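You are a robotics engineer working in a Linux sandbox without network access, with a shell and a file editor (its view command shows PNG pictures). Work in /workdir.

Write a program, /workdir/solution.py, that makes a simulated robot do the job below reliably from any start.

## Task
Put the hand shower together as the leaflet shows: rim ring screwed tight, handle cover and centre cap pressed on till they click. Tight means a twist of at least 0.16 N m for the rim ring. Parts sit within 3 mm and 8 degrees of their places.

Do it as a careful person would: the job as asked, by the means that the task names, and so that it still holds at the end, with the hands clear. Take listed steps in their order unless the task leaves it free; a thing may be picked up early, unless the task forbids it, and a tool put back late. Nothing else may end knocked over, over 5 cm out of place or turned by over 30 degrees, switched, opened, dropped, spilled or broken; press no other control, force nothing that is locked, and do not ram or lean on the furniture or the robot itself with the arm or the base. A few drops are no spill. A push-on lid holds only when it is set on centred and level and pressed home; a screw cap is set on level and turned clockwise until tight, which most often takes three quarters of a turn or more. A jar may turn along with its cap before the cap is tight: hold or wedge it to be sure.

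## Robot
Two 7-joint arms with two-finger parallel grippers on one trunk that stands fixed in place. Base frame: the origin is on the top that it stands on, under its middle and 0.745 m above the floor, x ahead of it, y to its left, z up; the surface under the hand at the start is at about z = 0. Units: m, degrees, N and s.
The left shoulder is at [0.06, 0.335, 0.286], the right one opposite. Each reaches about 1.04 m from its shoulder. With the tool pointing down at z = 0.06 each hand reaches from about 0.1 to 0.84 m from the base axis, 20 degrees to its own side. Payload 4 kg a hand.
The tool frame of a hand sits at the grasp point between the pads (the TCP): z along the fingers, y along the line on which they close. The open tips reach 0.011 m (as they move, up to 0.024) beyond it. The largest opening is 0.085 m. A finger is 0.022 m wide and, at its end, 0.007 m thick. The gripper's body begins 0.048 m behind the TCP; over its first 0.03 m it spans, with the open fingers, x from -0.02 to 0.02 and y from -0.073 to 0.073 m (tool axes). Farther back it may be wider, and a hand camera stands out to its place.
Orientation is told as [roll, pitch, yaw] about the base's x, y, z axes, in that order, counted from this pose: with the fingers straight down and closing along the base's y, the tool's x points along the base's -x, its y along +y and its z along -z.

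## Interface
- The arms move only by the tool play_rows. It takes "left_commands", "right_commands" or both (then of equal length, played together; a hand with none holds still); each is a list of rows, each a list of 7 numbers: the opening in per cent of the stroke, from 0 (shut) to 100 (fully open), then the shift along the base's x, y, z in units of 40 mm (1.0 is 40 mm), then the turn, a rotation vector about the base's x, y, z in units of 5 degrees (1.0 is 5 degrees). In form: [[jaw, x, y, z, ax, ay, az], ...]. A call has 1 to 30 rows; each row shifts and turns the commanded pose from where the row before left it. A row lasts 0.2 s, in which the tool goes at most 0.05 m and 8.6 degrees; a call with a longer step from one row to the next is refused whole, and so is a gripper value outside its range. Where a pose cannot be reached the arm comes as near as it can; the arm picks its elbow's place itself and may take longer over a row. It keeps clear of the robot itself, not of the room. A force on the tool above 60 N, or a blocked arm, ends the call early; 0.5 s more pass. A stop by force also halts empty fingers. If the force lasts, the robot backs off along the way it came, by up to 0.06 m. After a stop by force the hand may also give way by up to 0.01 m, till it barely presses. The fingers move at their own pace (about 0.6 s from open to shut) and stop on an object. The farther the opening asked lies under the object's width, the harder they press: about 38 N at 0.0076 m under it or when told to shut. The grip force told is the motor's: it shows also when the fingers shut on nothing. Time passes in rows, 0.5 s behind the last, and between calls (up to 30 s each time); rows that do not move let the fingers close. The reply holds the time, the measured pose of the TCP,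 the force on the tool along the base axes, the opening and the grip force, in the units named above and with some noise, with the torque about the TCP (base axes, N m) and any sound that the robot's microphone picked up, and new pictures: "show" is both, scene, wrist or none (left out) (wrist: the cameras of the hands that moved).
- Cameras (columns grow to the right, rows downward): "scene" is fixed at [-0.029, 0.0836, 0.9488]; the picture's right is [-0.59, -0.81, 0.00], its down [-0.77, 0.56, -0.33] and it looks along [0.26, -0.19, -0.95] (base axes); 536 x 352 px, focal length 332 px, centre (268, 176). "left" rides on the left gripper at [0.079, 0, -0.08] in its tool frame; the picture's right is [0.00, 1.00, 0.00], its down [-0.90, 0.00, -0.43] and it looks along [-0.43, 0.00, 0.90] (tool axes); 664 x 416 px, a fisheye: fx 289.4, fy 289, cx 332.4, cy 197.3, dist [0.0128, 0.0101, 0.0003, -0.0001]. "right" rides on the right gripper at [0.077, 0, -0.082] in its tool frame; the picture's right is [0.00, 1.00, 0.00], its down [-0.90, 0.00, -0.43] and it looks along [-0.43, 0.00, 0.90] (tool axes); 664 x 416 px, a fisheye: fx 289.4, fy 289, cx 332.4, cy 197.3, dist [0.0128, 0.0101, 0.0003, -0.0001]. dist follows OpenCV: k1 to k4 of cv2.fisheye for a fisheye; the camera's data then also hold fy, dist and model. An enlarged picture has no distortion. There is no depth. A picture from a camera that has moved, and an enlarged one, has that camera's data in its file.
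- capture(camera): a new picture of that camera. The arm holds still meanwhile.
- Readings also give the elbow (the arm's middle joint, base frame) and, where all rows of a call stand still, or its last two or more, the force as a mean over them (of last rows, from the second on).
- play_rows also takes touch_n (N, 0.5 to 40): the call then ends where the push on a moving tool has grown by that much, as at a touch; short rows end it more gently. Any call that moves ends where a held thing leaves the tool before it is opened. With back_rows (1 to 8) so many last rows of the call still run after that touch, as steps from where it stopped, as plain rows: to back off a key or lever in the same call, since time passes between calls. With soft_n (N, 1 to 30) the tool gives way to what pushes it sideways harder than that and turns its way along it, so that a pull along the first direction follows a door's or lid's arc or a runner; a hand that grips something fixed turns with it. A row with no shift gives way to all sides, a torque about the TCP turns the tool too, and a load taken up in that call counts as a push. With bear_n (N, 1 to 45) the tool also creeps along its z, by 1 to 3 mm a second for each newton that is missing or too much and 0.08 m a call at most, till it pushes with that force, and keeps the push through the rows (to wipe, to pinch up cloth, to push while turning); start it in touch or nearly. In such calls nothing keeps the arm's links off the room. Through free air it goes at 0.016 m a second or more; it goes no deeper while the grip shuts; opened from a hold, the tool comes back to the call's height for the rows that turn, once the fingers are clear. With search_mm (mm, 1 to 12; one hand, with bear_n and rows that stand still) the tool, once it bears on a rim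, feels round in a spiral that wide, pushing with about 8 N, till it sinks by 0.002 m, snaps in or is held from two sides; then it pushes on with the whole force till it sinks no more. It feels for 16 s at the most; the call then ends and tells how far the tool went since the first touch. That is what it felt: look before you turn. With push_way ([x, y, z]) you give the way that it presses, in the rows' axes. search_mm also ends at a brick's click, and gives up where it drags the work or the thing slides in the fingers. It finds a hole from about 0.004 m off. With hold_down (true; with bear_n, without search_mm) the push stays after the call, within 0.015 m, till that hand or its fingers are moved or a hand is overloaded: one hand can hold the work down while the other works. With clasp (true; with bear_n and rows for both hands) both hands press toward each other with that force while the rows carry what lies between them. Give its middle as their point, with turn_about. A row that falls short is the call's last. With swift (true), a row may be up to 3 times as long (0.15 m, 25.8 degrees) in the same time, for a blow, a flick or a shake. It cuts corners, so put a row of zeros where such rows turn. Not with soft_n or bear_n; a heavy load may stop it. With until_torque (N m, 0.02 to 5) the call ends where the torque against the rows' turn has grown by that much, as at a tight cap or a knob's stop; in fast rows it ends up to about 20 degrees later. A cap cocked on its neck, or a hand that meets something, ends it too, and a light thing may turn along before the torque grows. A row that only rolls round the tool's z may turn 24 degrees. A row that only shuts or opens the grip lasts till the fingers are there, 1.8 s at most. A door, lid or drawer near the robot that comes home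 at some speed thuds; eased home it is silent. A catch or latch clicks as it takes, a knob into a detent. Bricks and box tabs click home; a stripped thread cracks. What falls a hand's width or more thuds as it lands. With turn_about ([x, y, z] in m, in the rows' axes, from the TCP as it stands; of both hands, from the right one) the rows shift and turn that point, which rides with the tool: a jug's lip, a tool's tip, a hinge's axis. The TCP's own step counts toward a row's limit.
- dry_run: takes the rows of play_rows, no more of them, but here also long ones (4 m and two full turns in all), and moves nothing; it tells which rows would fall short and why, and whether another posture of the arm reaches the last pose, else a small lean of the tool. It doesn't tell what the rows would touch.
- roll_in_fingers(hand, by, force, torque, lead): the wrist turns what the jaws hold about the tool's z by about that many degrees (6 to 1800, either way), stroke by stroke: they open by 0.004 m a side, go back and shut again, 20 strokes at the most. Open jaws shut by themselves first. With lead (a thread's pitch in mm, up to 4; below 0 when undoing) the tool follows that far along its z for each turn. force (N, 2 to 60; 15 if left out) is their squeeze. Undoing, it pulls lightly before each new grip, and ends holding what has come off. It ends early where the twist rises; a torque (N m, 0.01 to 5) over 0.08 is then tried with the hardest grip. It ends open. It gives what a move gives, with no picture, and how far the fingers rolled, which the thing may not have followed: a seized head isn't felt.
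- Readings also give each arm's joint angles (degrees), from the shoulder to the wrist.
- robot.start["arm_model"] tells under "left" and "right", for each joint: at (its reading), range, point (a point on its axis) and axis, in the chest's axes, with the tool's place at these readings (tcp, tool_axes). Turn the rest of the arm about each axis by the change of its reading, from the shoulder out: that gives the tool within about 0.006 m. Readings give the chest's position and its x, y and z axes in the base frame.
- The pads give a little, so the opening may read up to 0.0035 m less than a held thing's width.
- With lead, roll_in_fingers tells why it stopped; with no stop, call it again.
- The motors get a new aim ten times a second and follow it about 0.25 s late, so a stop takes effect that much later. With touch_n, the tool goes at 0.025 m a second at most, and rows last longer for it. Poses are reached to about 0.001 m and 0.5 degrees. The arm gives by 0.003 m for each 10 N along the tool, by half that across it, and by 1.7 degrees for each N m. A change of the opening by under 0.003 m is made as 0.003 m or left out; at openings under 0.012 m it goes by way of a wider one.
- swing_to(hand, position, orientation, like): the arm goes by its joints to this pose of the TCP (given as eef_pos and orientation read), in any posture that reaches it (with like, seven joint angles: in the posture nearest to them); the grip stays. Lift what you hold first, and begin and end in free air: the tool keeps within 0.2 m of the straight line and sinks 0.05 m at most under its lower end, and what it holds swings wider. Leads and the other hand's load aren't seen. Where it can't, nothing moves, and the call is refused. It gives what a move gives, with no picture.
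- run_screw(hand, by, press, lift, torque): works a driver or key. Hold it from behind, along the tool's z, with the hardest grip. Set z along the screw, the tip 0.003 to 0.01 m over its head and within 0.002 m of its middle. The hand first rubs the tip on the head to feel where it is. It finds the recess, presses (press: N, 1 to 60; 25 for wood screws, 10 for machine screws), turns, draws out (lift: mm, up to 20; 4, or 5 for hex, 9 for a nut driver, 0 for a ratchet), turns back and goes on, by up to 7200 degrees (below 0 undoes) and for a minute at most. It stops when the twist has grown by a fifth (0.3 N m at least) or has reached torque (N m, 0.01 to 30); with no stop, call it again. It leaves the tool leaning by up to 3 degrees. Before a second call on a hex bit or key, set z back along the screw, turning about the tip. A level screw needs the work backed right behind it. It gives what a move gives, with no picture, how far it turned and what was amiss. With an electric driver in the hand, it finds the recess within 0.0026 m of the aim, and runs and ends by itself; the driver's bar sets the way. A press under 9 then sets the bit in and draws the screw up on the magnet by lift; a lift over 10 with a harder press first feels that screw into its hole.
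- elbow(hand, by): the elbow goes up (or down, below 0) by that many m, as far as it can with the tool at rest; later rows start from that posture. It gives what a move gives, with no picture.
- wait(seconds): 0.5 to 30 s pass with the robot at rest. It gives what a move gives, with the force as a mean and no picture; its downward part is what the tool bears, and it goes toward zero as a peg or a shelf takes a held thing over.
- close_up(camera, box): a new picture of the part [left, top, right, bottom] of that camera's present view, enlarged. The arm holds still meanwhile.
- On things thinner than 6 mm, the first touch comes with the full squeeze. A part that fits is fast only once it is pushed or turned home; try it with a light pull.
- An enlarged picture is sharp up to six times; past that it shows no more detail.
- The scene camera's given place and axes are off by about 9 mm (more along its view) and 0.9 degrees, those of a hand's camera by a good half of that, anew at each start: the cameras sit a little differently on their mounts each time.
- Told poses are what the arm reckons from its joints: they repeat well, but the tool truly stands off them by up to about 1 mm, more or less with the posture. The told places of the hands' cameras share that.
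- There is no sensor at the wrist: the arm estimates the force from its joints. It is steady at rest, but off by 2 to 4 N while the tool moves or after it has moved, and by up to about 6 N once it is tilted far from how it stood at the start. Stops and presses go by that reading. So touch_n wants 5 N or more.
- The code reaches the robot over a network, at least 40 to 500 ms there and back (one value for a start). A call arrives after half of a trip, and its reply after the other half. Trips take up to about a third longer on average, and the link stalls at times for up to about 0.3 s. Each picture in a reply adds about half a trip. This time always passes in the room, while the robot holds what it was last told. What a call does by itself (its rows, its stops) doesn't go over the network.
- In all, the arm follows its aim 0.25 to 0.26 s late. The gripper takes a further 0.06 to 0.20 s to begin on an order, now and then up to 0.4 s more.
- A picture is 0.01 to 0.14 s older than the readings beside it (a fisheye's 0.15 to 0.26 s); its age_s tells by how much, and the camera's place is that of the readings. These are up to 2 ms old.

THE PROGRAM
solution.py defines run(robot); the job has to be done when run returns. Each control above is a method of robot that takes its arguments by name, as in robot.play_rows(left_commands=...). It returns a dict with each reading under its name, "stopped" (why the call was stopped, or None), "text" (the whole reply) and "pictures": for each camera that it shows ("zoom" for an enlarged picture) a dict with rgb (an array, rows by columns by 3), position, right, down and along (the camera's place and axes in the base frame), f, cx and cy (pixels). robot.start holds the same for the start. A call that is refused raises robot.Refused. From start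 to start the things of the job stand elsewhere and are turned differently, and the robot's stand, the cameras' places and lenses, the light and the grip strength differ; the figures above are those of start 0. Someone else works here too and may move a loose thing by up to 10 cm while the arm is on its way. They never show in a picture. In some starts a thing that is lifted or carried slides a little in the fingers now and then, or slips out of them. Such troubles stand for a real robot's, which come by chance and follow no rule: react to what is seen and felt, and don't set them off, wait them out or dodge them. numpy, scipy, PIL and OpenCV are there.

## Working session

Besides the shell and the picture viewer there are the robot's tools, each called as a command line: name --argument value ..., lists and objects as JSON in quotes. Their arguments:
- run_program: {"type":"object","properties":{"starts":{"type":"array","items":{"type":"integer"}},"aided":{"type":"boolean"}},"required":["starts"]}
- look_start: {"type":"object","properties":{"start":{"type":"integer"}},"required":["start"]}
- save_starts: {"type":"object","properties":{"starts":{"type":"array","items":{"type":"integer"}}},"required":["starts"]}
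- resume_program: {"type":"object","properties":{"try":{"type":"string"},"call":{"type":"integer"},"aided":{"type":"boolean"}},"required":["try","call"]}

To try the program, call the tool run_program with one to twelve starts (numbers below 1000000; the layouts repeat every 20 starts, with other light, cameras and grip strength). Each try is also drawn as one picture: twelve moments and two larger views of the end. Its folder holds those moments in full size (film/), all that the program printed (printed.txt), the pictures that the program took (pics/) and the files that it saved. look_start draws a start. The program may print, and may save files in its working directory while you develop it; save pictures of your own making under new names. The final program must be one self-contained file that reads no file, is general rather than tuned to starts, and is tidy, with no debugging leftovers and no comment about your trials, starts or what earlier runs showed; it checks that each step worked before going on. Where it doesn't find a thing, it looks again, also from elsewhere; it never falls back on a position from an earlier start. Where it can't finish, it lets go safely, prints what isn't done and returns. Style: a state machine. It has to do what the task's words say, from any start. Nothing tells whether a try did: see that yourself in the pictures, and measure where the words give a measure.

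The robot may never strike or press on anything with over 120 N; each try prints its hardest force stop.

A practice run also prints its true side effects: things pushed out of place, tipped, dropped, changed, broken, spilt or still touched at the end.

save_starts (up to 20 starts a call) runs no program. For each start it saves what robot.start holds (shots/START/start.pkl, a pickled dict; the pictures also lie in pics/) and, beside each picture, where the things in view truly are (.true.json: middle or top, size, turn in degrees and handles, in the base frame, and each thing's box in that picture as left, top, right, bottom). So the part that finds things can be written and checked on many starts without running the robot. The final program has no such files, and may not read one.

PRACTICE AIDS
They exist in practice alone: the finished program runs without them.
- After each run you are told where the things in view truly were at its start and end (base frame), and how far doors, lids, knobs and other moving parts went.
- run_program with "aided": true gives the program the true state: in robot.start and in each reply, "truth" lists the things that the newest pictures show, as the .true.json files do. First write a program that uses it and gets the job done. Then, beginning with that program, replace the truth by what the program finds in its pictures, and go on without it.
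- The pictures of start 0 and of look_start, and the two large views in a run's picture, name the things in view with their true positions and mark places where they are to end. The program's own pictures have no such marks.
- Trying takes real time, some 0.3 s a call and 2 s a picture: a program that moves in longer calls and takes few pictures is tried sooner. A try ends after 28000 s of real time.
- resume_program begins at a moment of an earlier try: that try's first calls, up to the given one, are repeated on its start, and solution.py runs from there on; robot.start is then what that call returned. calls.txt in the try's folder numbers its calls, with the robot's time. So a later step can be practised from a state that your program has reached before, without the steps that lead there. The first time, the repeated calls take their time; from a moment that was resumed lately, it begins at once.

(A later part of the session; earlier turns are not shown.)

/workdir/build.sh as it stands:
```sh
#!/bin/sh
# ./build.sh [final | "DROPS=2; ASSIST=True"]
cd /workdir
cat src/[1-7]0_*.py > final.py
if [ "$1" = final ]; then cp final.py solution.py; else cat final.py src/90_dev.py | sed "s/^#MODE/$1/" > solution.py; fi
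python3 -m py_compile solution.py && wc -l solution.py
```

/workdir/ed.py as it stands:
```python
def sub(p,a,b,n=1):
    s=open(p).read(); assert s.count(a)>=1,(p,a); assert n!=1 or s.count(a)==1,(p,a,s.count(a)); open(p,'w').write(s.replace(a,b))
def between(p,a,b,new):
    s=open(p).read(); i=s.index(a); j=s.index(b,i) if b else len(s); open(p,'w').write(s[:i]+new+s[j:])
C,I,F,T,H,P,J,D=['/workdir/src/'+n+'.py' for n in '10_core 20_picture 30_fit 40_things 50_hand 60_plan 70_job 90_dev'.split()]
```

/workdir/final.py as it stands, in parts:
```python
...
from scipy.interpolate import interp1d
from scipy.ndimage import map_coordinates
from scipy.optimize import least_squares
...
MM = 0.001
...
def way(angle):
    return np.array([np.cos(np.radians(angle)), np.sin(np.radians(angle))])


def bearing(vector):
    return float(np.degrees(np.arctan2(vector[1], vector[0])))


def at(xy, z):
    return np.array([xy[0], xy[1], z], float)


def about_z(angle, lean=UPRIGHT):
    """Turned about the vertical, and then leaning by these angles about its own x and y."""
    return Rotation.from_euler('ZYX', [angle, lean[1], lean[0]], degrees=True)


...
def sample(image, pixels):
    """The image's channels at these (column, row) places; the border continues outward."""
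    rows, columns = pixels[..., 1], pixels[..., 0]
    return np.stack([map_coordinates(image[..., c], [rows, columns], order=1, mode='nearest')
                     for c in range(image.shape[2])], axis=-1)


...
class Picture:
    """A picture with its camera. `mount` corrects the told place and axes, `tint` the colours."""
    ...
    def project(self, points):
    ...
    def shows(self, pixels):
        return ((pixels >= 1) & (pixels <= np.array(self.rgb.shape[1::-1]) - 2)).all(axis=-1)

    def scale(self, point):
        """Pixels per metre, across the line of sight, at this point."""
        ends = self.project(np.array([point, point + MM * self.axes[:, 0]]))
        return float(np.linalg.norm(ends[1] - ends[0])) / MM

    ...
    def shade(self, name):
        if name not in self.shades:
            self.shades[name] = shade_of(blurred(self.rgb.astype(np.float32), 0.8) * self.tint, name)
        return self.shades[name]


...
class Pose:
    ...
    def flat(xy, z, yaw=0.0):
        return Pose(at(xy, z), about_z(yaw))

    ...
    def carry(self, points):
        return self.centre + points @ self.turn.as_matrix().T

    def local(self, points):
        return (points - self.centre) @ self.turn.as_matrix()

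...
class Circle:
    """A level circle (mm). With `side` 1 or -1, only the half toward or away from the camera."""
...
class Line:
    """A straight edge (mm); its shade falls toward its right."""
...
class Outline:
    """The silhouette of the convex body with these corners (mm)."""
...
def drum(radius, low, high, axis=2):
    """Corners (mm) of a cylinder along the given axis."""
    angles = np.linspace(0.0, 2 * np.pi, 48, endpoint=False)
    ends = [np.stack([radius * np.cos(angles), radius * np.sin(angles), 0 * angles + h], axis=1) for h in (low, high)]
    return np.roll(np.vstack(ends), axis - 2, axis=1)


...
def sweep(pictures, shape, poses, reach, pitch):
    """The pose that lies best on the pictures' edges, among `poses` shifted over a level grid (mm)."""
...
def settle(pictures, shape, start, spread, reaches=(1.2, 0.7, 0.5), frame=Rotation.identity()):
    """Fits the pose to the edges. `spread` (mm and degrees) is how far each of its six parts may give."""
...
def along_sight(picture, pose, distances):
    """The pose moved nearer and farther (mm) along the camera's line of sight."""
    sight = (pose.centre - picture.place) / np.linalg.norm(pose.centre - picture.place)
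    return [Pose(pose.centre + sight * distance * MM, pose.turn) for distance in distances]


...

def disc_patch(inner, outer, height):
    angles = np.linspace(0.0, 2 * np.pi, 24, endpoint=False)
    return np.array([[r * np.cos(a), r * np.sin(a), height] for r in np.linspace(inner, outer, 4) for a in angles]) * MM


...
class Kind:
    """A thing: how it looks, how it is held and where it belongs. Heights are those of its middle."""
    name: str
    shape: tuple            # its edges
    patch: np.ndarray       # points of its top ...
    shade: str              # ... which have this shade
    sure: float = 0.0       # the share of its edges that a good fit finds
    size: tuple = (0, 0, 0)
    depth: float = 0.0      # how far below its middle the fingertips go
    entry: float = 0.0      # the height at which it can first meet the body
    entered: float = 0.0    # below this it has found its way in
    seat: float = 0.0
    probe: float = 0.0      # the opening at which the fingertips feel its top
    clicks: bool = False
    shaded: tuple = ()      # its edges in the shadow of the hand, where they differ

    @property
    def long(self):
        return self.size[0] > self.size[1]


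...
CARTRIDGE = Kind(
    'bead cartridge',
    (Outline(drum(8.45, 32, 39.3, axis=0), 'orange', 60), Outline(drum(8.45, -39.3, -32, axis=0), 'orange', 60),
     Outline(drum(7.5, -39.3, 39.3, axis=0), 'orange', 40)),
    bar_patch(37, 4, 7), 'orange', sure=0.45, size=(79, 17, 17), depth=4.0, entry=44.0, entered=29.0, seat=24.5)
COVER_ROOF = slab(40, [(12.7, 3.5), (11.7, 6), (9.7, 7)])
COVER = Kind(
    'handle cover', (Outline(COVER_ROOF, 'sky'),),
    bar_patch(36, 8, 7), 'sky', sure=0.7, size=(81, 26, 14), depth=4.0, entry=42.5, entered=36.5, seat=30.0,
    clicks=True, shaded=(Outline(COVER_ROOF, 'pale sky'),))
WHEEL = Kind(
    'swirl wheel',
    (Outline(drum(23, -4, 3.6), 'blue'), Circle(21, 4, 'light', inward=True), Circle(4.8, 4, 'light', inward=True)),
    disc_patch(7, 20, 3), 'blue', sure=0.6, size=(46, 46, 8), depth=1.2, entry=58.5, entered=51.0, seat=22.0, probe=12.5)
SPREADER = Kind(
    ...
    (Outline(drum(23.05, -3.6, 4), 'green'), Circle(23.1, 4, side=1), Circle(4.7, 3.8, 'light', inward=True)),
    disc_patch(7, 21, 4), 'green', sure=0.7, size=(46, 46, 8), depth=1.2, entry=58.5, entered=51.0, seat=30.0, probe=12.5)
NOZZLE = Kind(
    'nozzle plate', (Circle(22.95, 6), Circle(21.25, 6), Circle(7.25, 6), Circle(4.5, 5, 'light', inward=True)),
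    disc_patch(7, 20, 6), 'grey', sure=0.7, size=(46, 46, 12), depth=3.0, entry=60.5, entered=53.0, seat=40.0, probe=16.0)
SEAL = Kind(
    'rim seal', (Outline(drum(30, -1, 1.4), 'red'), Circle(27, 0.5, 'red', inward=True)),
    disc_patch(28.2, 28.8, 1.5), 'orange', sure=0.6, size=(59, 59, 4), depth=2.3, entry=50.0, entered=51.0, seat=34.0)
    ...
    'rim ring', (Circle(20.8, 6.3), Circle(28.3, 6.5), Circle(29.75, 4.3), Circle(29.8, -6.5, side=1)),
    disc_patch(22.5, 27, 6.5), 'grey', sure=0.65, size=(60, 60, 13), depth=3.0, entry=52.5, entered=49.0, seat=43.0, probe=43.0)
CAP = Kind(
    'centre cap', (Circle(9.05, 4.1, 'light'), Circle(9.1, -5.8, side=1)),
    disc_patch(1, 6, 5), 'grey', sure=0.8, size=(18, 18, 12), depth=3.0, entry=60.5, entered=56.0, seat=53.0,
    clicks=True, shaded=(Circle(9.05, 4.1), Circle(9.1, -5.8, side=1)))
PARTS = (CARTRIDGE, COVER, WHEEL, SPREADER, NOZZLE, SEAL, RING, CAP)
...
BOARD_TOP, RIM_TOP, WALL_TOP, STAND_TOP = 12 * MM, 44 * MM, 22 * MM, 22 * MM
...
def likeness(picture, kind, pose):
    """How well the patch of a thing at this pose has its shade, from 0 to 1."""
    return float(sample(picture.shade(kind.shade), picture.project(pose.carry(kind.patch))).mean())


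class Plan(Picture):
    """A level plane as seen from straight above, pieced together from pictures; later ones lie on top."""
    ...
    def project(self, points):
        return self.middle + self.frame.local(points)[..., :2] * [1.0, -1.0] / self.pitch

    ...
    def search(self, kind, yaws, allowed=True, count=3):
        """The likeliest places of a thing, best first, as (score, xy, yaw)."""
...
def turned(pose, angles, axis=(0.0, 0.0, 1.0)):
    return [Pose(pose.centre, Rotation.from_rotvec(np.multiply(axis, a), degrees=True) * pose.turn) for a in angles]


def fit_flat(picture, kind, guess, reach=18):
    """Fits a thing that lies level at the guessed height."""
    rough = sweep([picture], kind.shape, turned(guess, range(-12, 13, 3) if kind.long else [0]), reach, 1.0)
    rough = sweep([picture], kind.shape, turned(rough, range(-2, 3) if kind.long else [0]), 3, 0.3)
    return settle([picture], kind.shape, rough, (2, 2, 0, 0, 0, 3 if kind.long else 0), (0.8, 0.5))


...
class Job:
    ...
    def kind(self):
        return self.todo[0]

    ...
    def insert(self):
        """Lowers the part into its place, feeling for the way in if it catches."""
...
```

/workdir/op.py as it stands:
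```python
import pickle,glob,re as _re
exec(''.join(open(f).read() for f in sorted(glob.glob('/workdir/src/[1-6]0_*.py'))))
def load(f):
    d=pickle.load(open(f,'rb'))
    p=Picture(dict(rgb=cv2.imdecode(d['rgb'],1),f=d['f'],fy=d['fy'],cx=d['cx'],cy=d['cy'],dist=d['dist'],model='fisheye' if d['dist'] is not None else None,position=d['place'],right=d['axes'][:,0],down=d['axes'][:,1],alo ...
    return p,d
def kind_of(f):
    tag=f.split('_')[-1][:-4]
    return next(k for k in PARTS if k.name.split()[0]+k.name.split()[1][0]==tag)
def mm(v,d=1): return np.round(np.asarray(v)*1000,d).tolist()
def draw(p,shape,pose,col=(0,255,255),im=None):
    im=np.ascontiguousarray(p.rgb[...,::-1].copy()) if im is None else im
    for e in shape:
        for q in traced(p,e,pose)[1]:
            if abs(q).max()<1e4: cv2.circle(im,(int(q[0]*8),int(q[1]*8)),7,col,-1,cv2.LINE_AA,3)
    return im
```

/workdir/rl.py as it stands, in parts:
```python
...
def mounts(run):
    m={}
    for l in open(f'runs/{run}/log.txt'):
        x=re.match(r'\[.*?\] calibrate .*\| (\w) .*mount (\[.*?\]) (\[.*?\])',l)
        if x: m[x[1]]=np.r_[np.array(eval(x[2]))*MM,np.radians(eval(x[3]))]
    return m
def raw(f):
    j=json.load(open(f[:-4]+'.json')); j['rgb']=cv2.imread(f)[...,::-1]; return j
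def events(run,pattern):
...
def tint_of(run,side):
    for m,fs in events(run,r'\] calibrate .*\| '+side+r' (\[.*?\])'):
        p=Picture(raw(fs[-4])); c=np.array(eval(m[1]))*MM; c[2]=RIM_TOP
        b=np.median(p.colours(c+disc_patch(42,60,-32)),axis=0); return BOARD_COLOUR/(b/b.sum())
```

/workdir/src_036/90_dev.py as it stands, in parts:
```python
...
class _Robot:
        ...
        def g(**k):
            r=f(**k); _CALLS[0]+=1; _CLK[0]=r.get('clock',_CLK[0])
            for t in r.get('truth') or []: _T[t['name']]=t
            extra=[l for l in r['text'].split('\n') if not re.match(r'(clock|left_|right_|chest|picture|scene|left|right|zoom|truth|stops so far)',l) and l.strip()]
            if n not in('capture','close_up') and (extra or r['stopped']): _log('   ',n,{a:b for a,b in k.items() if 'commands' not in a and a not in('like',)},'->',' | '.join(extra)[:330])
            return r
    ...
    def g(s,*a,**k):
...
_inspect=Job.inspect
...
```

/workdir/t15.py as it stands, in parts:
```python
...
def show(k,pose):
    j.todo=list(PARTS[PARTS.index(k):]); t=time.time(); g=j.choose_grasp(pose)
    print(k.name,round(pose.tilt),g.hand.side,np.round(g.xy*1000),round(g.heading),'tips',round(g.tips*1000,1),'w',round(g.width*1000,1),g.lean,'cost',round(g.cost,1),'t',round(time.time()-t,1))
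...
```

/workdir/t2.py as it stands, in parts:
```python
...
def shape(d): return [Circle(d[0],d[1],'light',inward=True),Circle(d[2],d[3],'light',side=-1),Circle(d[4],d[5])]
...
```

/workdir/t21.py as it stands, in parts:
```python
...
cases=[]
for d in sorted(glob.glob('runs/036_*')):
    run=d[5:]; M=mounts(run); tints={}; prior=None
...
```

```bash
cd /workdir; grep -H "INSPECT" runs/033_*/log.txt | sed -E 's/runs\/033_start([0-9]+)\/log.txt:\[[0-9 s]+\] +INSPECT/\1/' | python3 -c "
import sys,re
for l in sys.stdin:
    m=re.search(r'true (\[.*?\]) (\d+) body (.*)',l)
    if int(m[2])>60 and 'cartr' not in l: print(re.sub(r'\.0','',l.strip())[:150])
" | head -60
```

```text
42 d023 handle cover WRONG views 2 got [231.9, -211.7, 22] 8 true [229, -209, 19] 180 body [-16, -76]
42 d032 swirl wheel WRONG views 2 got [376.9, -181.7, 16.5] 1 true [376, -181, 16] 180 body [68, 48]
42 d036 swirl wheel WRONG views 2 got [215.5, -40.8, 24.2] 21 true [215, -41, 24] 159 body [-145, 33]
42 d039 swirl wheel WRONG views 2 got [199.3, 11.4, 17] 1 true [199, 12, 16] 180 body [-193, 59]
42 d170 centre cap WRONG views 2 got [384.3, -181.6, 28.8] 1 true [384, -181, 18] 180 body [74, 54]
42 d173 centre cap WRONG views 2 got None None true [396, -165, 21] 85 body [71, 74]
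43 d027 handle cover WRONG views 2 got [229.3, -125.4, 19.6] 9 true [229, -130, 19] 180 body [-71, -20]
43 d033 swirl wheel ok views 2 got [237.8, 122.7, 23] 90 true [238, 123, 22] 90 body [-244, 165]
43 d046 swirl wheel WRONG views 2 got [257.7, -114.2, 26.6] 27 true [258, -115, 26] 153 body [-61, 11]
43 d049 swirl wheel WRONG views 2 got [239.7, -97.9, 29.6] 0 true [240, -98, 30] 180 body [-86, 10]
43 d056 spreader plate WRONG views 2 got [257, -74.4, 23.3] 20 true [257, -75, 23] 161 body [-90, 39]
43 d059 spreader plate WRONG views 1 got [253.4, -72.3, 16] 0 true [253, -72, 16] 180 body [-95, 38]
43 d062 spreader plate WRONG views 2 got [287.7, -211.8, 31.3] 42 true [288, -212, 31] 137 body [29, -36]
43 d065 spreader plate WRONG views 1 got [392.6, -157.3, 16] 0 true [392, -157, 16] 180 body [64, 77]
46 d024 handle cover WRONG views 2 got None None true [75, -21, 19] 163 body [-257, -53]
46 d039 nozzle plate WRONG views 1 got [304.5, -258.5, 18] 0 true [304, -258, 18] 180 body [72, -57]
47 d024 handle cover WRONG views 2 got [266.8, -106.6, 20.3] 12 true [266, -111, 19] 180 body [-59, -30]
49 d016 handle cover WRONG views 2 got None None true [301, -205, 19] 180 body [33, -72]
49 d031 spreader plate WRONG views 1 got [274.5, -88.8, 16] 0 true [275, -89, 16] 180 body [-67, -9]
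49 d034 spreader plate WRONG views 2 got [370.2, -172.9, 39.8] 10 true [370, -174, 40] 171 body [60, -1]
49 d037 spreader plate WRONG views 1 got [425.4, -128.4, 16] 0 true [425, -129, 16] 180 body [67, 70]
49 d085 centre cap WRONG views 2 got None None true [237, -67, 21] 85 body [-110, -19]
50 d018 handle cover WRONG views 2 got None None true [473, -213, 19] 180 body [160, 46]
50 d038 nozzle plate WRONG views 1 got [424.1, -168.8, 18] 0 true [425, -168, 18] 180 body [94, 43]
50 d043 nozzle plate WRONG views 1 got [316.2, -195.7, 18] 0 true [317, -195, 18] 180 body [37, -52]
50 d071 centre cap WRONG views 1 got [346.4, -242.2, 18] 0 true [348, -241, 18] 180 body [92, -65]
50 d073 centre cap WRONG views 2 got None None true [417, -307, 21] 85 body [188, -62]
52 d010 handle cover WRONG views 2 got None None true [178, -62, 19] 180 body [-63, -62]
52 d156 centre cap WRONG views 2 got None None true [168, 127, 21] 86 body [-251, -72]
53 d039 handle cover WRONG views 2 got [301.6, 23.2, 21.1] 10 true [303, 18, 19] 180 body [-42, 63]
53 d050 swirl wheel WRONG views 2 got [293.7, -82.4, 23.2] 19 true [294, -83, 23] 161 body [59, 54]
53 d053 swirl wheel WRONG views 2 got [260.3, 62.5, 22.4] 19 true [261, 62, 23] 160 body [-86, 21]
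53 d056 swirl wheel WRONG views 1 got [189.5, 60.7, 16] 0 true [190, 60, 16] 180 body [-84, -50]
53 d167 centre cap WRONG views 1 got [239.6, -108.3, 18] 0 true [240, -110, 22] 180 body [85, -0]
53 d169 centre cap WRONG views 2 got [240, -109.1, 23.8] 2 true [240, -110, 22] 180 body [85, -0]
53 d172 centre cap WRONG views 2 got [239.7, -109.3, 23.6] 0 true [239, -110, 22] 180 body [85, -1]
53 d175 centre cap WRONG views 2 got [237.1, -110.3, 24.2] 22 true [239, -110, 22] 180 body [85, -1]
53 d178 centre cap WRONG views 1 got [237.9, -108.8, 18] 0 true [239, -110, 22] 180 body [85, -1]
53 d180 centre cap WRONG views 2 got None None true [239, -110, 22] 180 body [85, -1]
53 d183 centre cap WRONG views 1 got [237.8, -112.8, 18] 0 true [239, -110, 22] 180 body [85, -1]
53 d185 centre cap WRONG views 2 got [305.6, -101.8, 19.4] 30 true [307, -101, 21] 85 body [76, 67]
56 d031 handle cover WRONG views 2 got [268.6, -124.9, 32.2] 18 true [266, -125, 27] 168 body [100, 26]
56 d081 spreader plate WRONG views 1 got [218.8, 42, 16] 0 true [218, 42, 16] 180 body [-68, -22]
56 d084 spreader plate WRONG views 2 got [237.1, -76.4, 42.3] 9 true [237, -76, 42] 172 body [50, -4]
56 d087 spreader plate WRONG views 1 got [331.6, 10, 16] 0 true [331, 10, 16] 180 body [-36, 90]
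56 d125 centre cap WRONG views 1 got [262.9, -105, 18] 0 true [263, -105, 18] 180 body [78, 19]
56 d127 centre cap WRONG views 1 got [262.1, -102.9, 18] 0 true [263, -103, 18] 180 body [76, 19]
56 d129 centre cap WRONG views 1 got [262.3, -102.6, 18] 0 true [263, -103, 18] 180 body [76, 19]
56 d131 centre cap WRONG views 1 got [263.3, -102.4, 18] 0 true [263, -103, 18] 180 body [76, 19]
56 d133 centre cap WRONG views 1 got [263.3, -102.6, 18] 0 true [263, -103, 18] 180 body [76, 19]
56 d135 centre cap WRONG views 2 got None None true [312, -104, 21] 85 body [77, 68]
56 d138 centre cap WRONG views 1 got [312.8, -104.9, 18] 0 true [312, -105, 18] 180 body [78, 68]
56 d140 centre cap WRONG views 1 got [322.4, -109.5, 18] 0 true [322, -110, 18] 180 body [83, 78]
56 d142 centre cap WRONG views 1 got [332.1, -118.3, 18] 0 true [332, -119, 18] 180 body [93, 88]
56 d144 centre cap WRONG views 2 got None None true [335, -129, 21] 85 body [103, 91]
```

```bash
cd /workdir; cat mont.py; cat > t23.py <<'E'
from op import *
def ld(run,n):
    d=pickle.load(open(f'runs/033_start{run}/d{n:03d}_inspect.pkl','rb'))
    ps=[Picture(dict(rgb=cv2.imdecode(q['rgb'],1),f=q['f'],fy=q['fy'],cx=q['cx'],cy=q['cy'],dist=q['dist'],model='fisheye' if q['dist'] is not None else None,position=q['place'],right=q['axes'][:,0],down=q['axes'][:,1],along=q['axes'][:,2]),None,q['tint']) for q in d['pics']]
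    return ps,d
def crop(p,c,r,size=300):
    m=p.project(c); h=p.scale(c)*r
    M=np.array([[size/2/h,0,size/2-m[0]*size/2/h],[0,size/2/h,size/2-m[1]*size/2/h]])
    return cv2.warpAffine(p.rgb[...,::-1],M,(size,size),flags=cv2.INTER_CUBIC)
if __name__=='__main__':
    ims=[]
    for run,n in ((42,23),(53,39),(42,32),(53,56),(43,59),(49,37),(46,39),(50,43),(50,71),(56,138),(42,173),(50,73),(56,135),(49,85),(53,185)):
        ps,d=ld(run,n); t=d['truth'][d['kind']]; k=next(k for k in PARTS if k.name==d['kind'])
        ims.append(crop(ps[-1],np.array(t['centre']),k.size[0]*MM*.62+.004))
    cv2.imwrite('v/flipped.png',np.vstack([np.hstack(ims[i:i+5]) for i in range(0,15,5)]))
E
python3 t23.py
```

```text
import sys,cv2,numpy as np
def mont(files,out,cols=3,size=520,flip=True):
    ims=[]
    for f in files:
        i=cv2.imread(f) if isinstance(f,str) else f
        if flip: i=i[::-1,::-1]
        s=size/max(i.shape[:2]); i=cv2.resize(i,None,fx=s,fy=s,interpolation=cv2.INTER_AREA if s<1 else cv2.INTER_CUBIC)
        i=np.ascontiguousarray(i)
        if isinstance(f,str): cv2.putText(i,f.split('/')[-1][:-4],(4,14),0,0.45,(0,255,255),1)
        ims.append(i)
    h=max(i.shape[0] for i in ims); w=max(i.shape[1] for i in ims)
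    ims=[cv2.copyMakeBorder(i,0,h-i.shape[0],0,w-i.shape[1],0) for i in ims]
    while len(ims)%cols: ims.append(np.zeros_like(ims[0]))
    cv2.imwrite(out,np.vstack([np.hstack(ims[r:r+cols]) for r in range(0,len(ims),cols)]))
if __name__=='__main__':
    mont(sys.argv[4:],'/workdir/v/'+sys.argv[1]+'.png',int(sys.argv[2]),int(sys.argv[3]))
```

View /workdir/v/flipped.png

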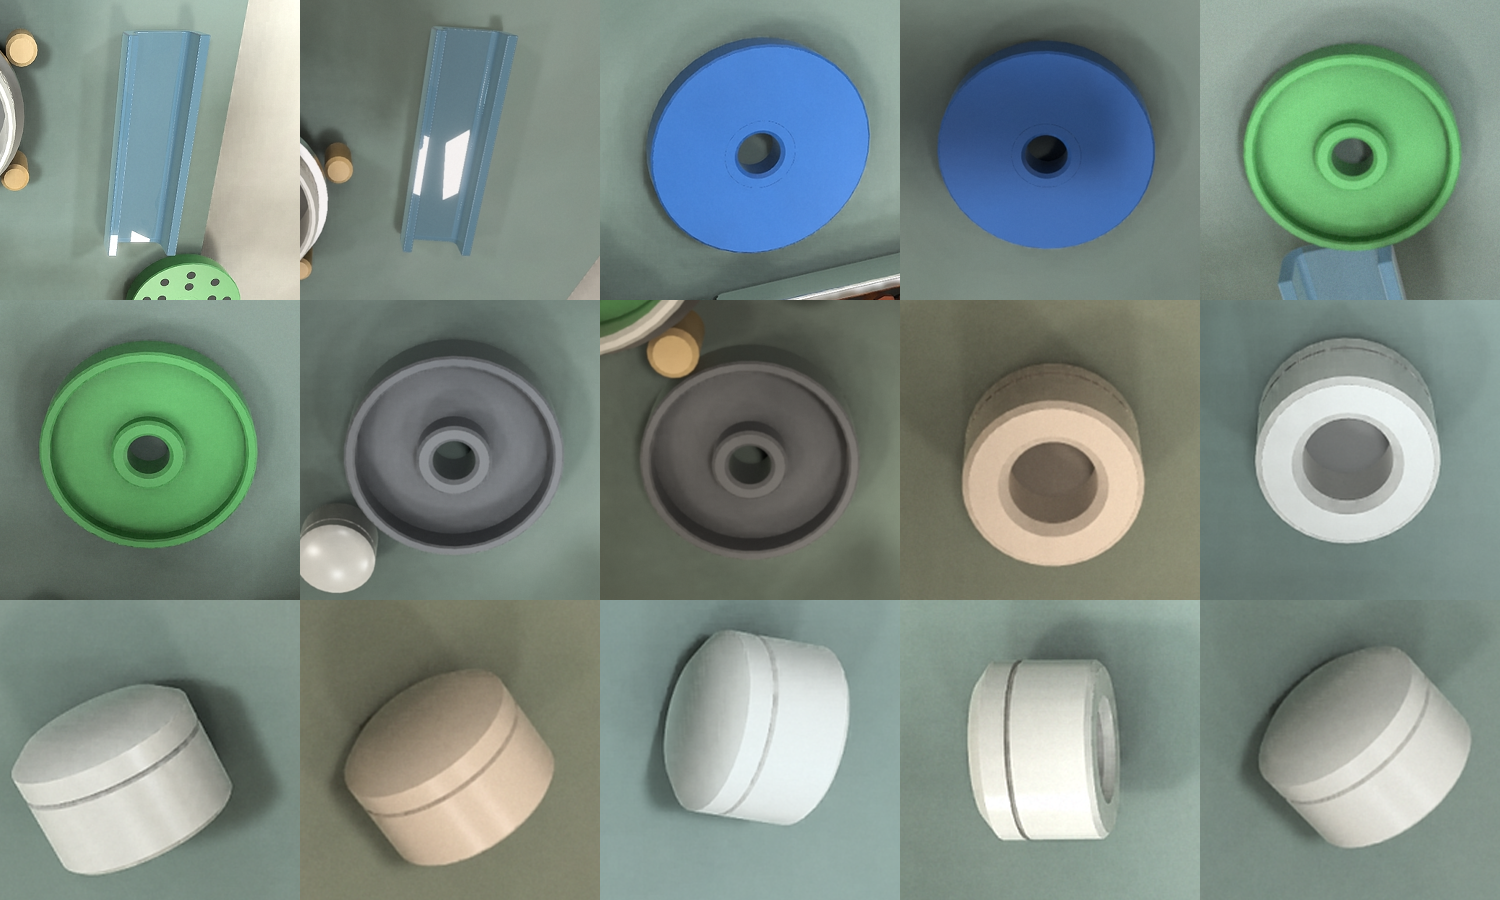

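```bash
cd /workdir; cat > t24.py <<'E'
from rl import *
from t23 import crop
ims=[]
for run in ('036_start60','036_start71','036_start74'):
    M=mounts(run)
    for name in ('handle cover','swirl wheel','spreader plate','nozzle plate','rim ring','centre cap'):
        k=next(k for k in PARTS if k.name==name)
        for m,fs in events(run,r'\] approach '+name+r' -> PICK \| (\w) .*TRUE (\[.*?\])'):
            ims.append(crop(Picture(raw(fs[-1]),M[m[1]]),np.array(eval(m[2]))*MM,k.size[0]*MM*.62+.004,250)); break
cv2.imwrite('v/upright.png',np.vstack([np.hstack(ims[i:i+6]) for i in range(0,18,6)]))
E
python3 t24.py
```

```text
(no output)
```

View /workdir/v/upright.png

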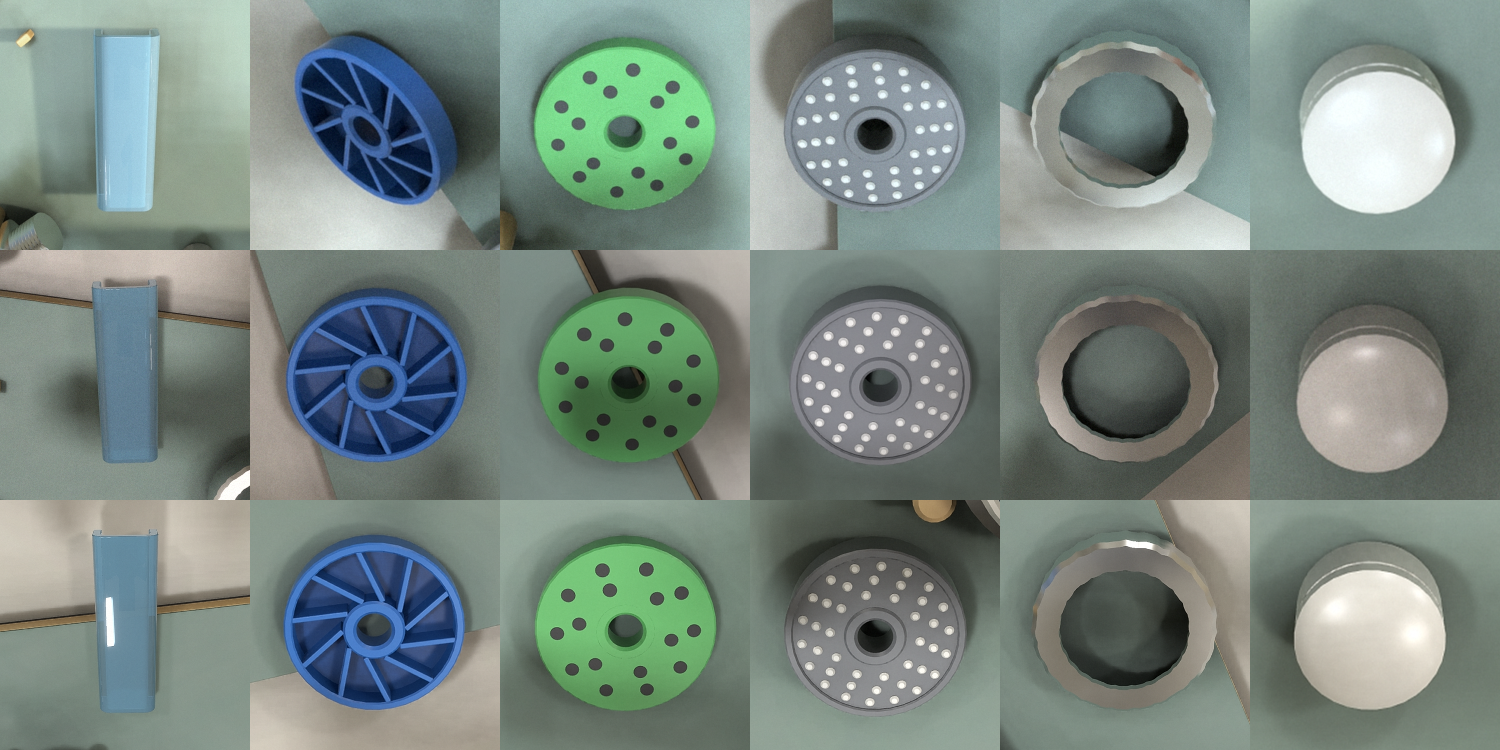

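```bash
cd /workdir; cat > t25.py <<'E'
from t23 import *
def rect(p,c,yaw,half,px=14):
    pl=Plan([p],Pose.flat(c,c[2],yaw),half,MM/px); im=np.ascontiguousarray(np.clip(pl.rgb[...,::-1],0,255).astype(np.uint8))
    H,W=im.shape[:2]
    for k in range(-50,51):
        L=12 if k%5==0 else 5
        cv2.line(im,(W//2+k*px,H//2-L),(W//2+k*px,H//2+L),(0,0,255),1); cv2.line(im,(W//2-L,H//2+k*px),(W//2+L,H//2+k*px),(0,0,255),1)
    return im
ims=[]
for run,n,dz,yaw in ((56,138,6,0),(50,71,6,0),(49,85,0,None),(56,135,0,None)):
    ps,d=ld(run,n); t=d['truth'][d['kind']]; c=np.array(t['centre'])+[0,0,dz*MM]
    print(t['centre'],t['yaw'],t.get('size'),mm(ps[-1].place-c))
    ims.append(rect(ps[-1],c,bearing(ps[-1].place-c)+90,(.0125,.0125)))
top=np.hstack(ims)
ps,d=ld(42,23); t=d['truth'][d['kind']]; c=np.array(t['centre'])+[0,0,7*MM]; print(t, mm(Pose.flat(c,c[2],t['yaw']).local(ps[0].place)))
b=rect(ps[0],c,t['yaw'],(.05,.018))
b=cv2.copyMakeBorder(b,0,0,0,top.shape[1]-b.shape[1],0)
cv2.imwrite('v/rect.png',np.vstack([top,b]))
E
python3 t25.py
```

```text
[0.312, -0.105, 0.018] 60.0 [0.018, 0.018, 0.012] [69.8, -20.0, 153.3]
[0.348, -0.241, 0.018] -147.0 [0.018, 0.018, 0.012] [67.8, 40.2, 172.9]
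[0.237, -0.067, 0.021] 54.0 [0.018, 0.018, 0.012] [76.9, 11.5, 170.1]
[0.312, -0.104, 0.021] 59.0 [0.018, 0.018, 0.012] [67.2, 31.5, 166.9]
{'name': 'handle cover', 'centre': [0.229, -0.209, 0.019], 'size': [0.081, 0.026, 0.014], 'yaw': -45.0, 'tilt': 180, 'foot_top_z': [0.012, 0.026]} [78.1, 1.3, 159.1]
```

View /workdir/v/rect.png

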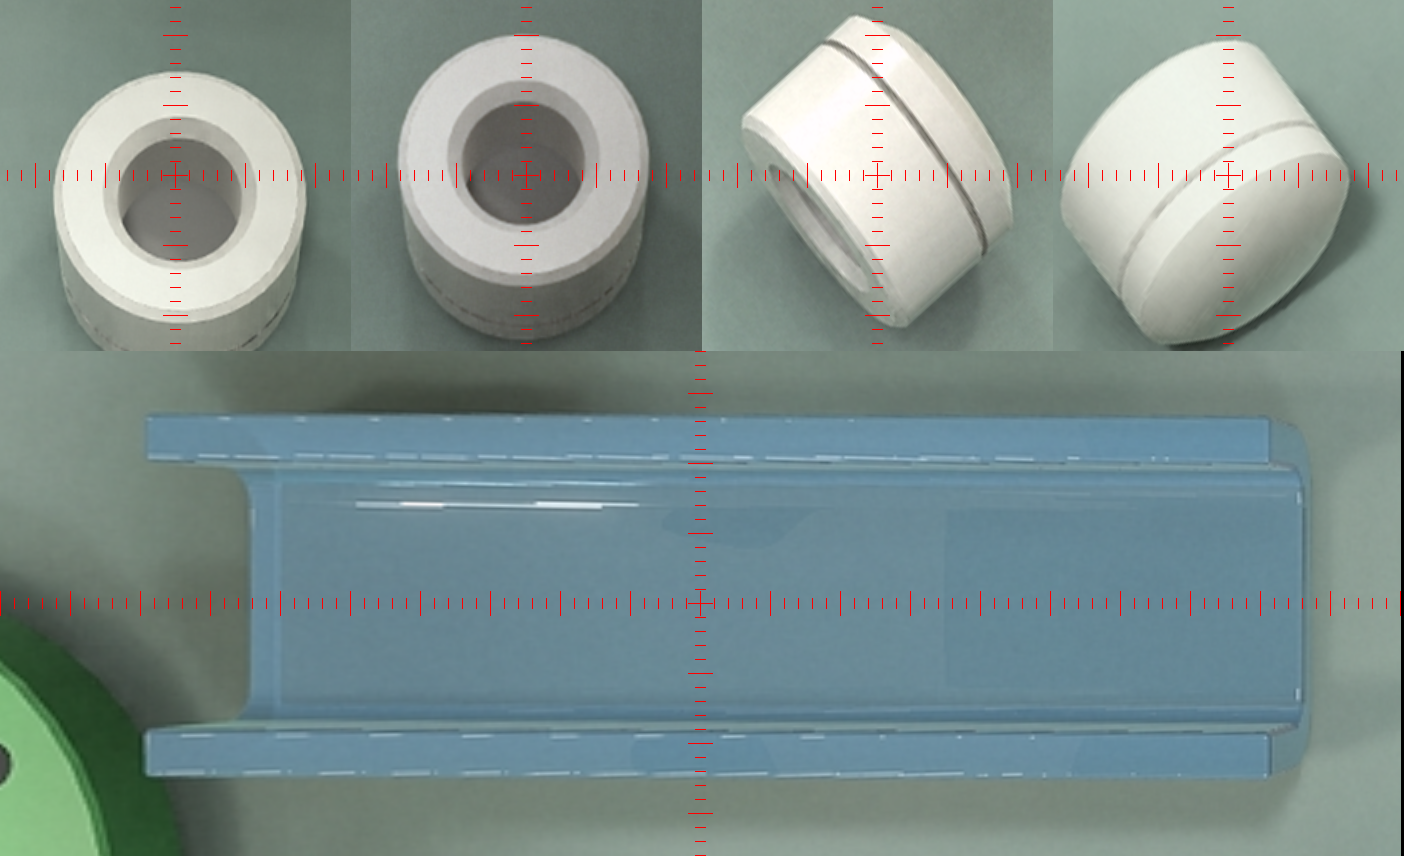

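```bash
cd /workdir; cat > /tmp/e.py <<'E'
import sys; sys.path.insert(0,'/workdir')
from ed import *
sub(C,"from scipy.ndimage import map_coordinates","from scipy.ndimage import gaussian_filter1d, map_coordinates")
sub(T,'''def disc_patch(inner, outer, height):
    angles = np.linspace(0.0, 2 * np.pi, 24, endpoint=False)''','''def disc_patch(inner, outer, height, count=24):
    angles = np.linspace(0.0, 2 * np.pi, count, endpoint=False)''')
sub(T,"""    clicks: bool = False
    shaded: tuple = ()      # its edges in the shadow of the hand, where they differ
""","""    clicks: bool = False
    patterned: bool = False     # its top has vanes, holes or nozzles, and its underside is plain
    shaded: tuple = ()      # where they differ: its edges in the shadow of the hand, ...
    sloping: tuple = ()     # ... when it slopes, ...
    underside: tuple = ()   # ... and when it lies upside down
""")
sub(T,"""    clicks=True, shaded=(Outline(COVER_ROOF, 'pale sky'),))
""","""    clicks=True, shaded=(Outline(COVER_ROOF, 'pale sky'),),
    underside=tuple(edge for side in (-1, 1) for edge in (
        Line((40 * side, 12.9 * side, 7), (-40 * side, 12.9 * side, 7), 'pale sky'), Line((-38, 9.7 * side, 7), (38, 9.7 * side, 7)),
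        Line((40.1 * side, -12.4, 7), (40.1 * side, -10.2, 7), count=6), Line((40.1 * side, 10.2, 7), (40.1 * side, 12.4, 7), count=6),
        Line((40.1 * side, -7, -4.2), (40.1 * side, 7, -4.2), count=14))))
""")
sub(T,"seat=22.0, probe=12.5)","seat=22.0, probe=12.5,\n    patterned=True)")
sub(T,"seat=30.0, probe=12.5)","seat=30.0, probe=12.5,\n    patterned=True)")
sub(T,"seat=40.0, probe=16.0)","seat=40.0, probe=16.0,\n    patterned=True)")
sub(T,"seat=43.0, probe=43.0)","seat=43.0, probe=43.0,\n    underside=(Circle(29.8, 6.3), Circle(27.2, 6.5), Circle(20.8, -4.5), Circle(29.75, -4.3, side=1)))")
sub(T,"CAP = Kind(","CAP_BODY = np.vstack([drum(8.95, -5.6, 4.1), drum(5.5, -6, 5.4)])\nCAP = Kind(")
sub(T,"""shaded=(Circle(9.05, 4.1), Circle(9.1, -5.8, side=1)))""","""shaded=(Circle(9.05, 4.1), Circle(9.1, -5.8, side=1)),
    sloping=(Outline(CAP_BODY, 'any', 70), Circle(9.05, 4.1), Circle(9.05, 2, side=1)),
    underside=(Outline(-CAP_BODY, 'any', 70), Circle(5.4, 6), Circle(8.8, 5.8, side=1), Circle(9.05, -2, side=1)))""")
between(T,"def fit_flat(",None,'''def pattern(picture, kind, pose):
    """How much the brightness varies round that face of a disc which the picture shows."""
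    face = np.copysign(kind.size[2] / 2, pose.local(picture.place)[2])
    light = sample(picture.shade('light'), picture.project(pose.carry(disc_patch(11, 17, face, 120)))).reshape(-1, 120)
    return float(np.abs(light - gaussian_filter1d(light, 4, mode='wrap')).mean(axis=1).max())


def either_side(pictures, kind, shape, fit):
    """Runs the fit for the thing's top and for its underside, and returns the one that the pictures show."""
    sighting = fit(shape)
    if kind.underside:
        other = fit(kind.underside)
        overturned = other.support > sighting.support - 0.1
        sighting = other if overturned else sighting
    else:
        facing = [pose[2] / np.linalg.norm(pose) for pose in (sighting.pose.local(picture.place) for picture in pictures)]
        best = int(np.abs(facing).argmax())
        overturned = kind.patterned and (pattern(pictures[best], kind, sighting.pose) > 0.03) != (facing[best] > 0)
    return replace(sighting, pose=Pose(sighting.pose.centre, sighting.pose.turn * about_z(0.0, (180.0 * overturned, 0.0))))


def fit_flat(picture, kind, guess):
    """Fits a thing that lies level at the guessed height."""
    def fit(shape):
        rough = sweep([picture], shape, turned(guess, range(-12, 13, 3) if kind.long else [0]), 18, 1.0)
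        rough = sweep([picture], shape, turned(rough, range(-2, 3) if kind.long else [0]), 3, 0.3)
        return settle([picture], shape, rough, (2, 2, 0, 0, 0, 3 if kind.long else 0), (0.8, 0.5))

    return either_side([picture], kind, kind.shape, fit)


def fit_tilted(pictures, kind, guess):
    """Fits a thing at any height and slope, from pictures taken from different places."""
    if kind.long:
        slopes = [Pose(guess.centre, about_z(guess.yaw + turn, (roll, pitch))) for turn, pitch, roll
                  in product(range(-12, 13, 6), range(-36, 37, 12), (0,) if kind is CARTRIDGE else (0, -40, 40))]
    else:
        slopes = [guess] + [pose for tilt in range(15, 91, 15) for a in np.linspace(0, 360, 6 + tilt // 5, endpoint=False)
                            for pose in turned(guess, [tilt], at(way(a), 0.0))]
    poses = [pose for slope in slopes for pose in along_sight(pictures[0], slope, range(-42, 19, 6))]
    spread = (5, 5, 5, 20 * (kind is COVER), 15, 8) if kind.long else (5, 5, 5, 15, 15, 0)

    def fit(shape):
        rough = sweep(pictures, shape, poses, 12, 2.0)
        return settle(pictures, shape, rough, spread, (3, 2, 1.2, 0.8, 0.5), rough.turn)

    return either_side(pictures, kind, kind.sloping or kind.shape, fit)
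''')
E
python3 /tmp/e.py; ./build.sh; cat > t26.py <<'E'
"pattern values and level supports on stored inspect pictures"
from t23 import *
import op,collections,sys
from rl import events,mounts,raw,tint_of
rows=collections.defaultdict(list)
def supports(p,k,c,yaw):
    out=[]
    for shape in (k.shape,k.underside):
        kk=replace(k,shape=shape,underside=(),patterned=False); out.append(fit_flat(p,kk,Pose.flat(c,c[2],yaw)).support)
    return out
def add(p,k,t,c,yaw):
    if t not in(0,180): return
    if k.patterned: rows[k.name,t].append(round(pattern(p,k,fit_flat(p,replace(k,patterned=False),Pose.flat(c,c[2])).pose),3))
    elif k.underside: rows[k.name,t].append('%.2f/%.2f'%tuple(supports(p,k,c,yaw)))
for f in sorted(glob.glob('runs/033_*/d*_inspect.pkl')):
    ps,d=ld(int(f[14:16]),int(f[18:21])); k=next(k for k in PARTS if k.name==d['kind']); t=d['truth'].get(k.name)
    if t and np.linalg.norm((np.array(t['centre'])-d['guess'][0])[:2])<.015 and len(rows[k.name,t['tilt']])<14: add(ps[0],k,t['tilt'],np.array(t['centre']),t['yaw'])
for dd in sorted(glob.glob('runs/036_*')):
    run=dd[5:]; M=mounts(run); tn={}
    for m,fs in events(run,r'\] approach (.*?) -> PICK \| (\w) .*TRUE (\[.*?\]) tilt (\d+) yaw (\S+)'):
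        k=next(k for k in PARTS if k.name==m[1])
        if m[2] not in tn: tn[m[2]]=tint_of(run,m[2])
        add(Picture(raw(fs[-1]),M[m[2]],tn[m[2]]),k,int(m[4]),np.array(eval(m[3]))*MM,float(m[5]))
for k in sorted(rows):
    if rows[k]: print(k,*rows[k])
E
time python3 t26.py
```

```text
1728 solution.py
('centre cap', 0) 1.00/0.71 1.00/0.69 1.00/0.69 0.99/0.71 0.97/0.66 1.00/0.69 0.98/0.71 0.99/0.69 1.00/0.69 0.99/0.69 1.00/0.68 0.61/0.43 0.58/0.44 1.00/0.70 1.00/0.69 0.98/0.70 0.98/0.69 1.00/0.69 1.00/0.67 1.00/0.69 1.00/0.67 1.00/0.70 1.00/0.69 1.00/0.69 1.00/0.70 1.00/0.68
('centre cap', 180) 0.67/0.67 1.00/0.90 1.00/0.88 0.98/0.93 0.94/0.92 0.85/0.81 0.93/0.85 0.98/0.87 0.90/0.82 0.96/0.98 0.98/0.95 1.00/0.94 0.98/0.96 1.00/0.95
('handle cover', 0) 1.00/0.49 0.98/0.56 0.91/0.60 0.86/0.51 0.65/0.35 1.00/0.57 0.99/0.46 0.98/0.49 0.84/0.52 1.00/0.66 1.00/0.53 0.98/0.45 0.96/0.53 0.95/0.41 0.97/0.56 0.75/0.48 0.94/0.55 0.86/0.38 0.93/0.59
('handle cover', 180) 0.49/0.91 0.49/0.89 0.34/0.98 0.48/0.88 0.44/0.78 0.48/0.99 0.39/0.99
('nozzle plate', 0) 0.222 0.22 0.186 0.186 0.199 0.189 0.205 0.203 0.201 0.223 0.178 0.215 0.219 0.235 0.164 0.212 0.215 0.188 0.229 0.227 0.205 0.172
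('nozzle plate', 180) 0.018 0.015 0.014
('rim ring', 0) 0.93/0.27 0.85/0.36 0.89/0.35 0.90/0.39 0.91/0.41 0.93/0.32 0.91/0.32 0.93/0.34 0.83/0.25 0.88/0.28 0.92/0.29 0.88/0.26 0.83/0.30 0.87/0.38 0.92/0.42 0.88/0.35 0.85/0.21 0.85/0.25 0.91/0.32 0.83/0.26 0.85/0.44 0.90/0.31 0.87/0.31 0.88/0.25 0.87/0.43
('spreader plate', 0) 0.229 0.244 0.245 0.209 0.264 0.281 0.237 0.228 0.226 0.242 0.253 0.223 0.246 0.235 0.274 0.238 0.239 0.227 0.253
('spreader plate', 180) 0.012 0.01 0.007 0.007 0.007 0.007
('swirl wheel', 0) 0.3 0.292 0.296 0.252 0.317 0.33 0.225 0.223 0.246 0.297 0.27 0.321 0.217 0.232 0.301 0.31 0.302 0.233 0.334 0.25 0.284 0.34 0.235 0.248 0.231 0.247 0.233 0.298
('swirl wheel', 180) 0.005 0.004 0.012 0.007
real	0m46.297s
user	0m42.589s
sys	0m1.964s
```

```bash
cd /workdir; cat > /tmp/e.py <<'E'
import sys; sys.path.insert(0,'/workdir')
from ed import *
sub(T,"Circle(5.4, 6), Circle(8.8","Circle(5.4, 6), Circle(4.4, 5), Circle(8.8")
sub(T,"def either_side(pictures, kind, shape, fit):","def either_side(pictures, kind, shape, fit, allowance):")
sub(T,"sighting.support - 0.1","sighting.support - allowance")
sub(T,"> 0.03) !=","> 0.06) !=")
sub(T,"kind.shape, fit)\n\n\ndef fit_tilted","kind.shape, fit, 0.22 * (kind is CAP))\n\n\ndef fit_tilted")
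sub(T,"kind.sloping or kind.shape, fit)","kind.sloping or kind.shape, fit, 0.0)")
E
python3 /tmp/e.py; cat > t27.py <<'E'
"two-view fits on stored inspect pictures"
from t23 import *
import sys,time
from multiprocessing import Pool
def one(f):
    d=pickle.load(open(f,'rb')); k=next(k for k in PARTS if k.name==d['kind']); t=d['truth'].get(k.name)
    if not t or len(d['pics'])<2 or not re.search(sys.argv[2],k.name): return
    ps=[Picture(dict(rgb=cv2.imdecode(q['rgb'],1),f=q['f'],fy=q['fy'],cx=q['cx'],cy=q['cy'],dist=q['dist'],model='fisheye' if q['dist'] is not None else None,position=q['place'],right=q['axes'][:,0],down=q['axes'][:,1],along=q['axes'][:,2]),None,q['tint']) for q in d['pics']][-2:]
    c=np.array(t['centre']); g=Pose(d['guess'][0],Rotation.from_quat(d['guess'][1]))
    if np.linalg.norm((c-g.centre)[:2])>.03: return
    level=fit_flat(ps[0],k,Pose.flat(g.centre,BOARD_TOP+k.size[2]*MM/2,g.yaw)); seen=likeness(ps[0],k,level.pose); st=level.pose if seen>.6 else g
    t0=time.time(); s=fit_tilted(ps,k,Pose.flat(st.centre,st.centre[2],st.yaw)); lk=likeness(ps[1],k,s.pose)
    tt=t['tilt'] if k is not CARTRIDGE else s.pose.tilt
    if k is SEAL: tt=min(tt,180-tt)
    good=np.linalg.norm(s.pose.centre-c)<.003 and abs(s.pose.tilt-tt)<10; acc=s.support>=.7*k.sure and lk>.5
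    cv2.imwrite(f"/tmp/f_{f.split('/')[1][-2:]}_{f.split('/')[2][1:4]}.png",np.hstack([cv2.resize(draw(p,k.sloping or k.shape,s.pose),(420,420)) for p in ps]))
    return k.name,good and acc,f"{f.split('/')[1][-2:]}_{f.split('/')[2][1:4]} {k.name[:9]} true tilt {t['tilt']} z {c[2]*1000:.0f} got {s.pose.tilt:.0f} err {mm(s.pose.centre-c,0)} sup {s.support:.2f} like {lk:.2f} guess off {np.linalg.norm((c-g.centre)[:2])*1000:.0f} level {level.support:.2f} {level.pose.tilt:.0f} {'ACC' if acc else 'rej'}"
if __name__=='__main__':
    R=[r for r in Pool(2).map(one,sorted(sum((glob.glob(f'runs/{r}_*/d*_inspect.pkl') for r in sys.argv[1].split(',')),[])),1) if r]
    for k in PARTS:
        v=[r for r in R if r[0]==k.name]
        if v: print(k.name,sum(r[1] for r in v),'/',len(v)); [print('   ',r[2]) for r in v if not r[1]]
E
export OMP_NUM_THREADS=1 OPENBLAS_NUM_THREADS=1; time python3 t27.py 033 "cap|cover|wheel|plate|ring"
```

```text
Still running in the background as job /tmp/bash_jobs.1000/4ddf89b50868 (pid 8096).
```

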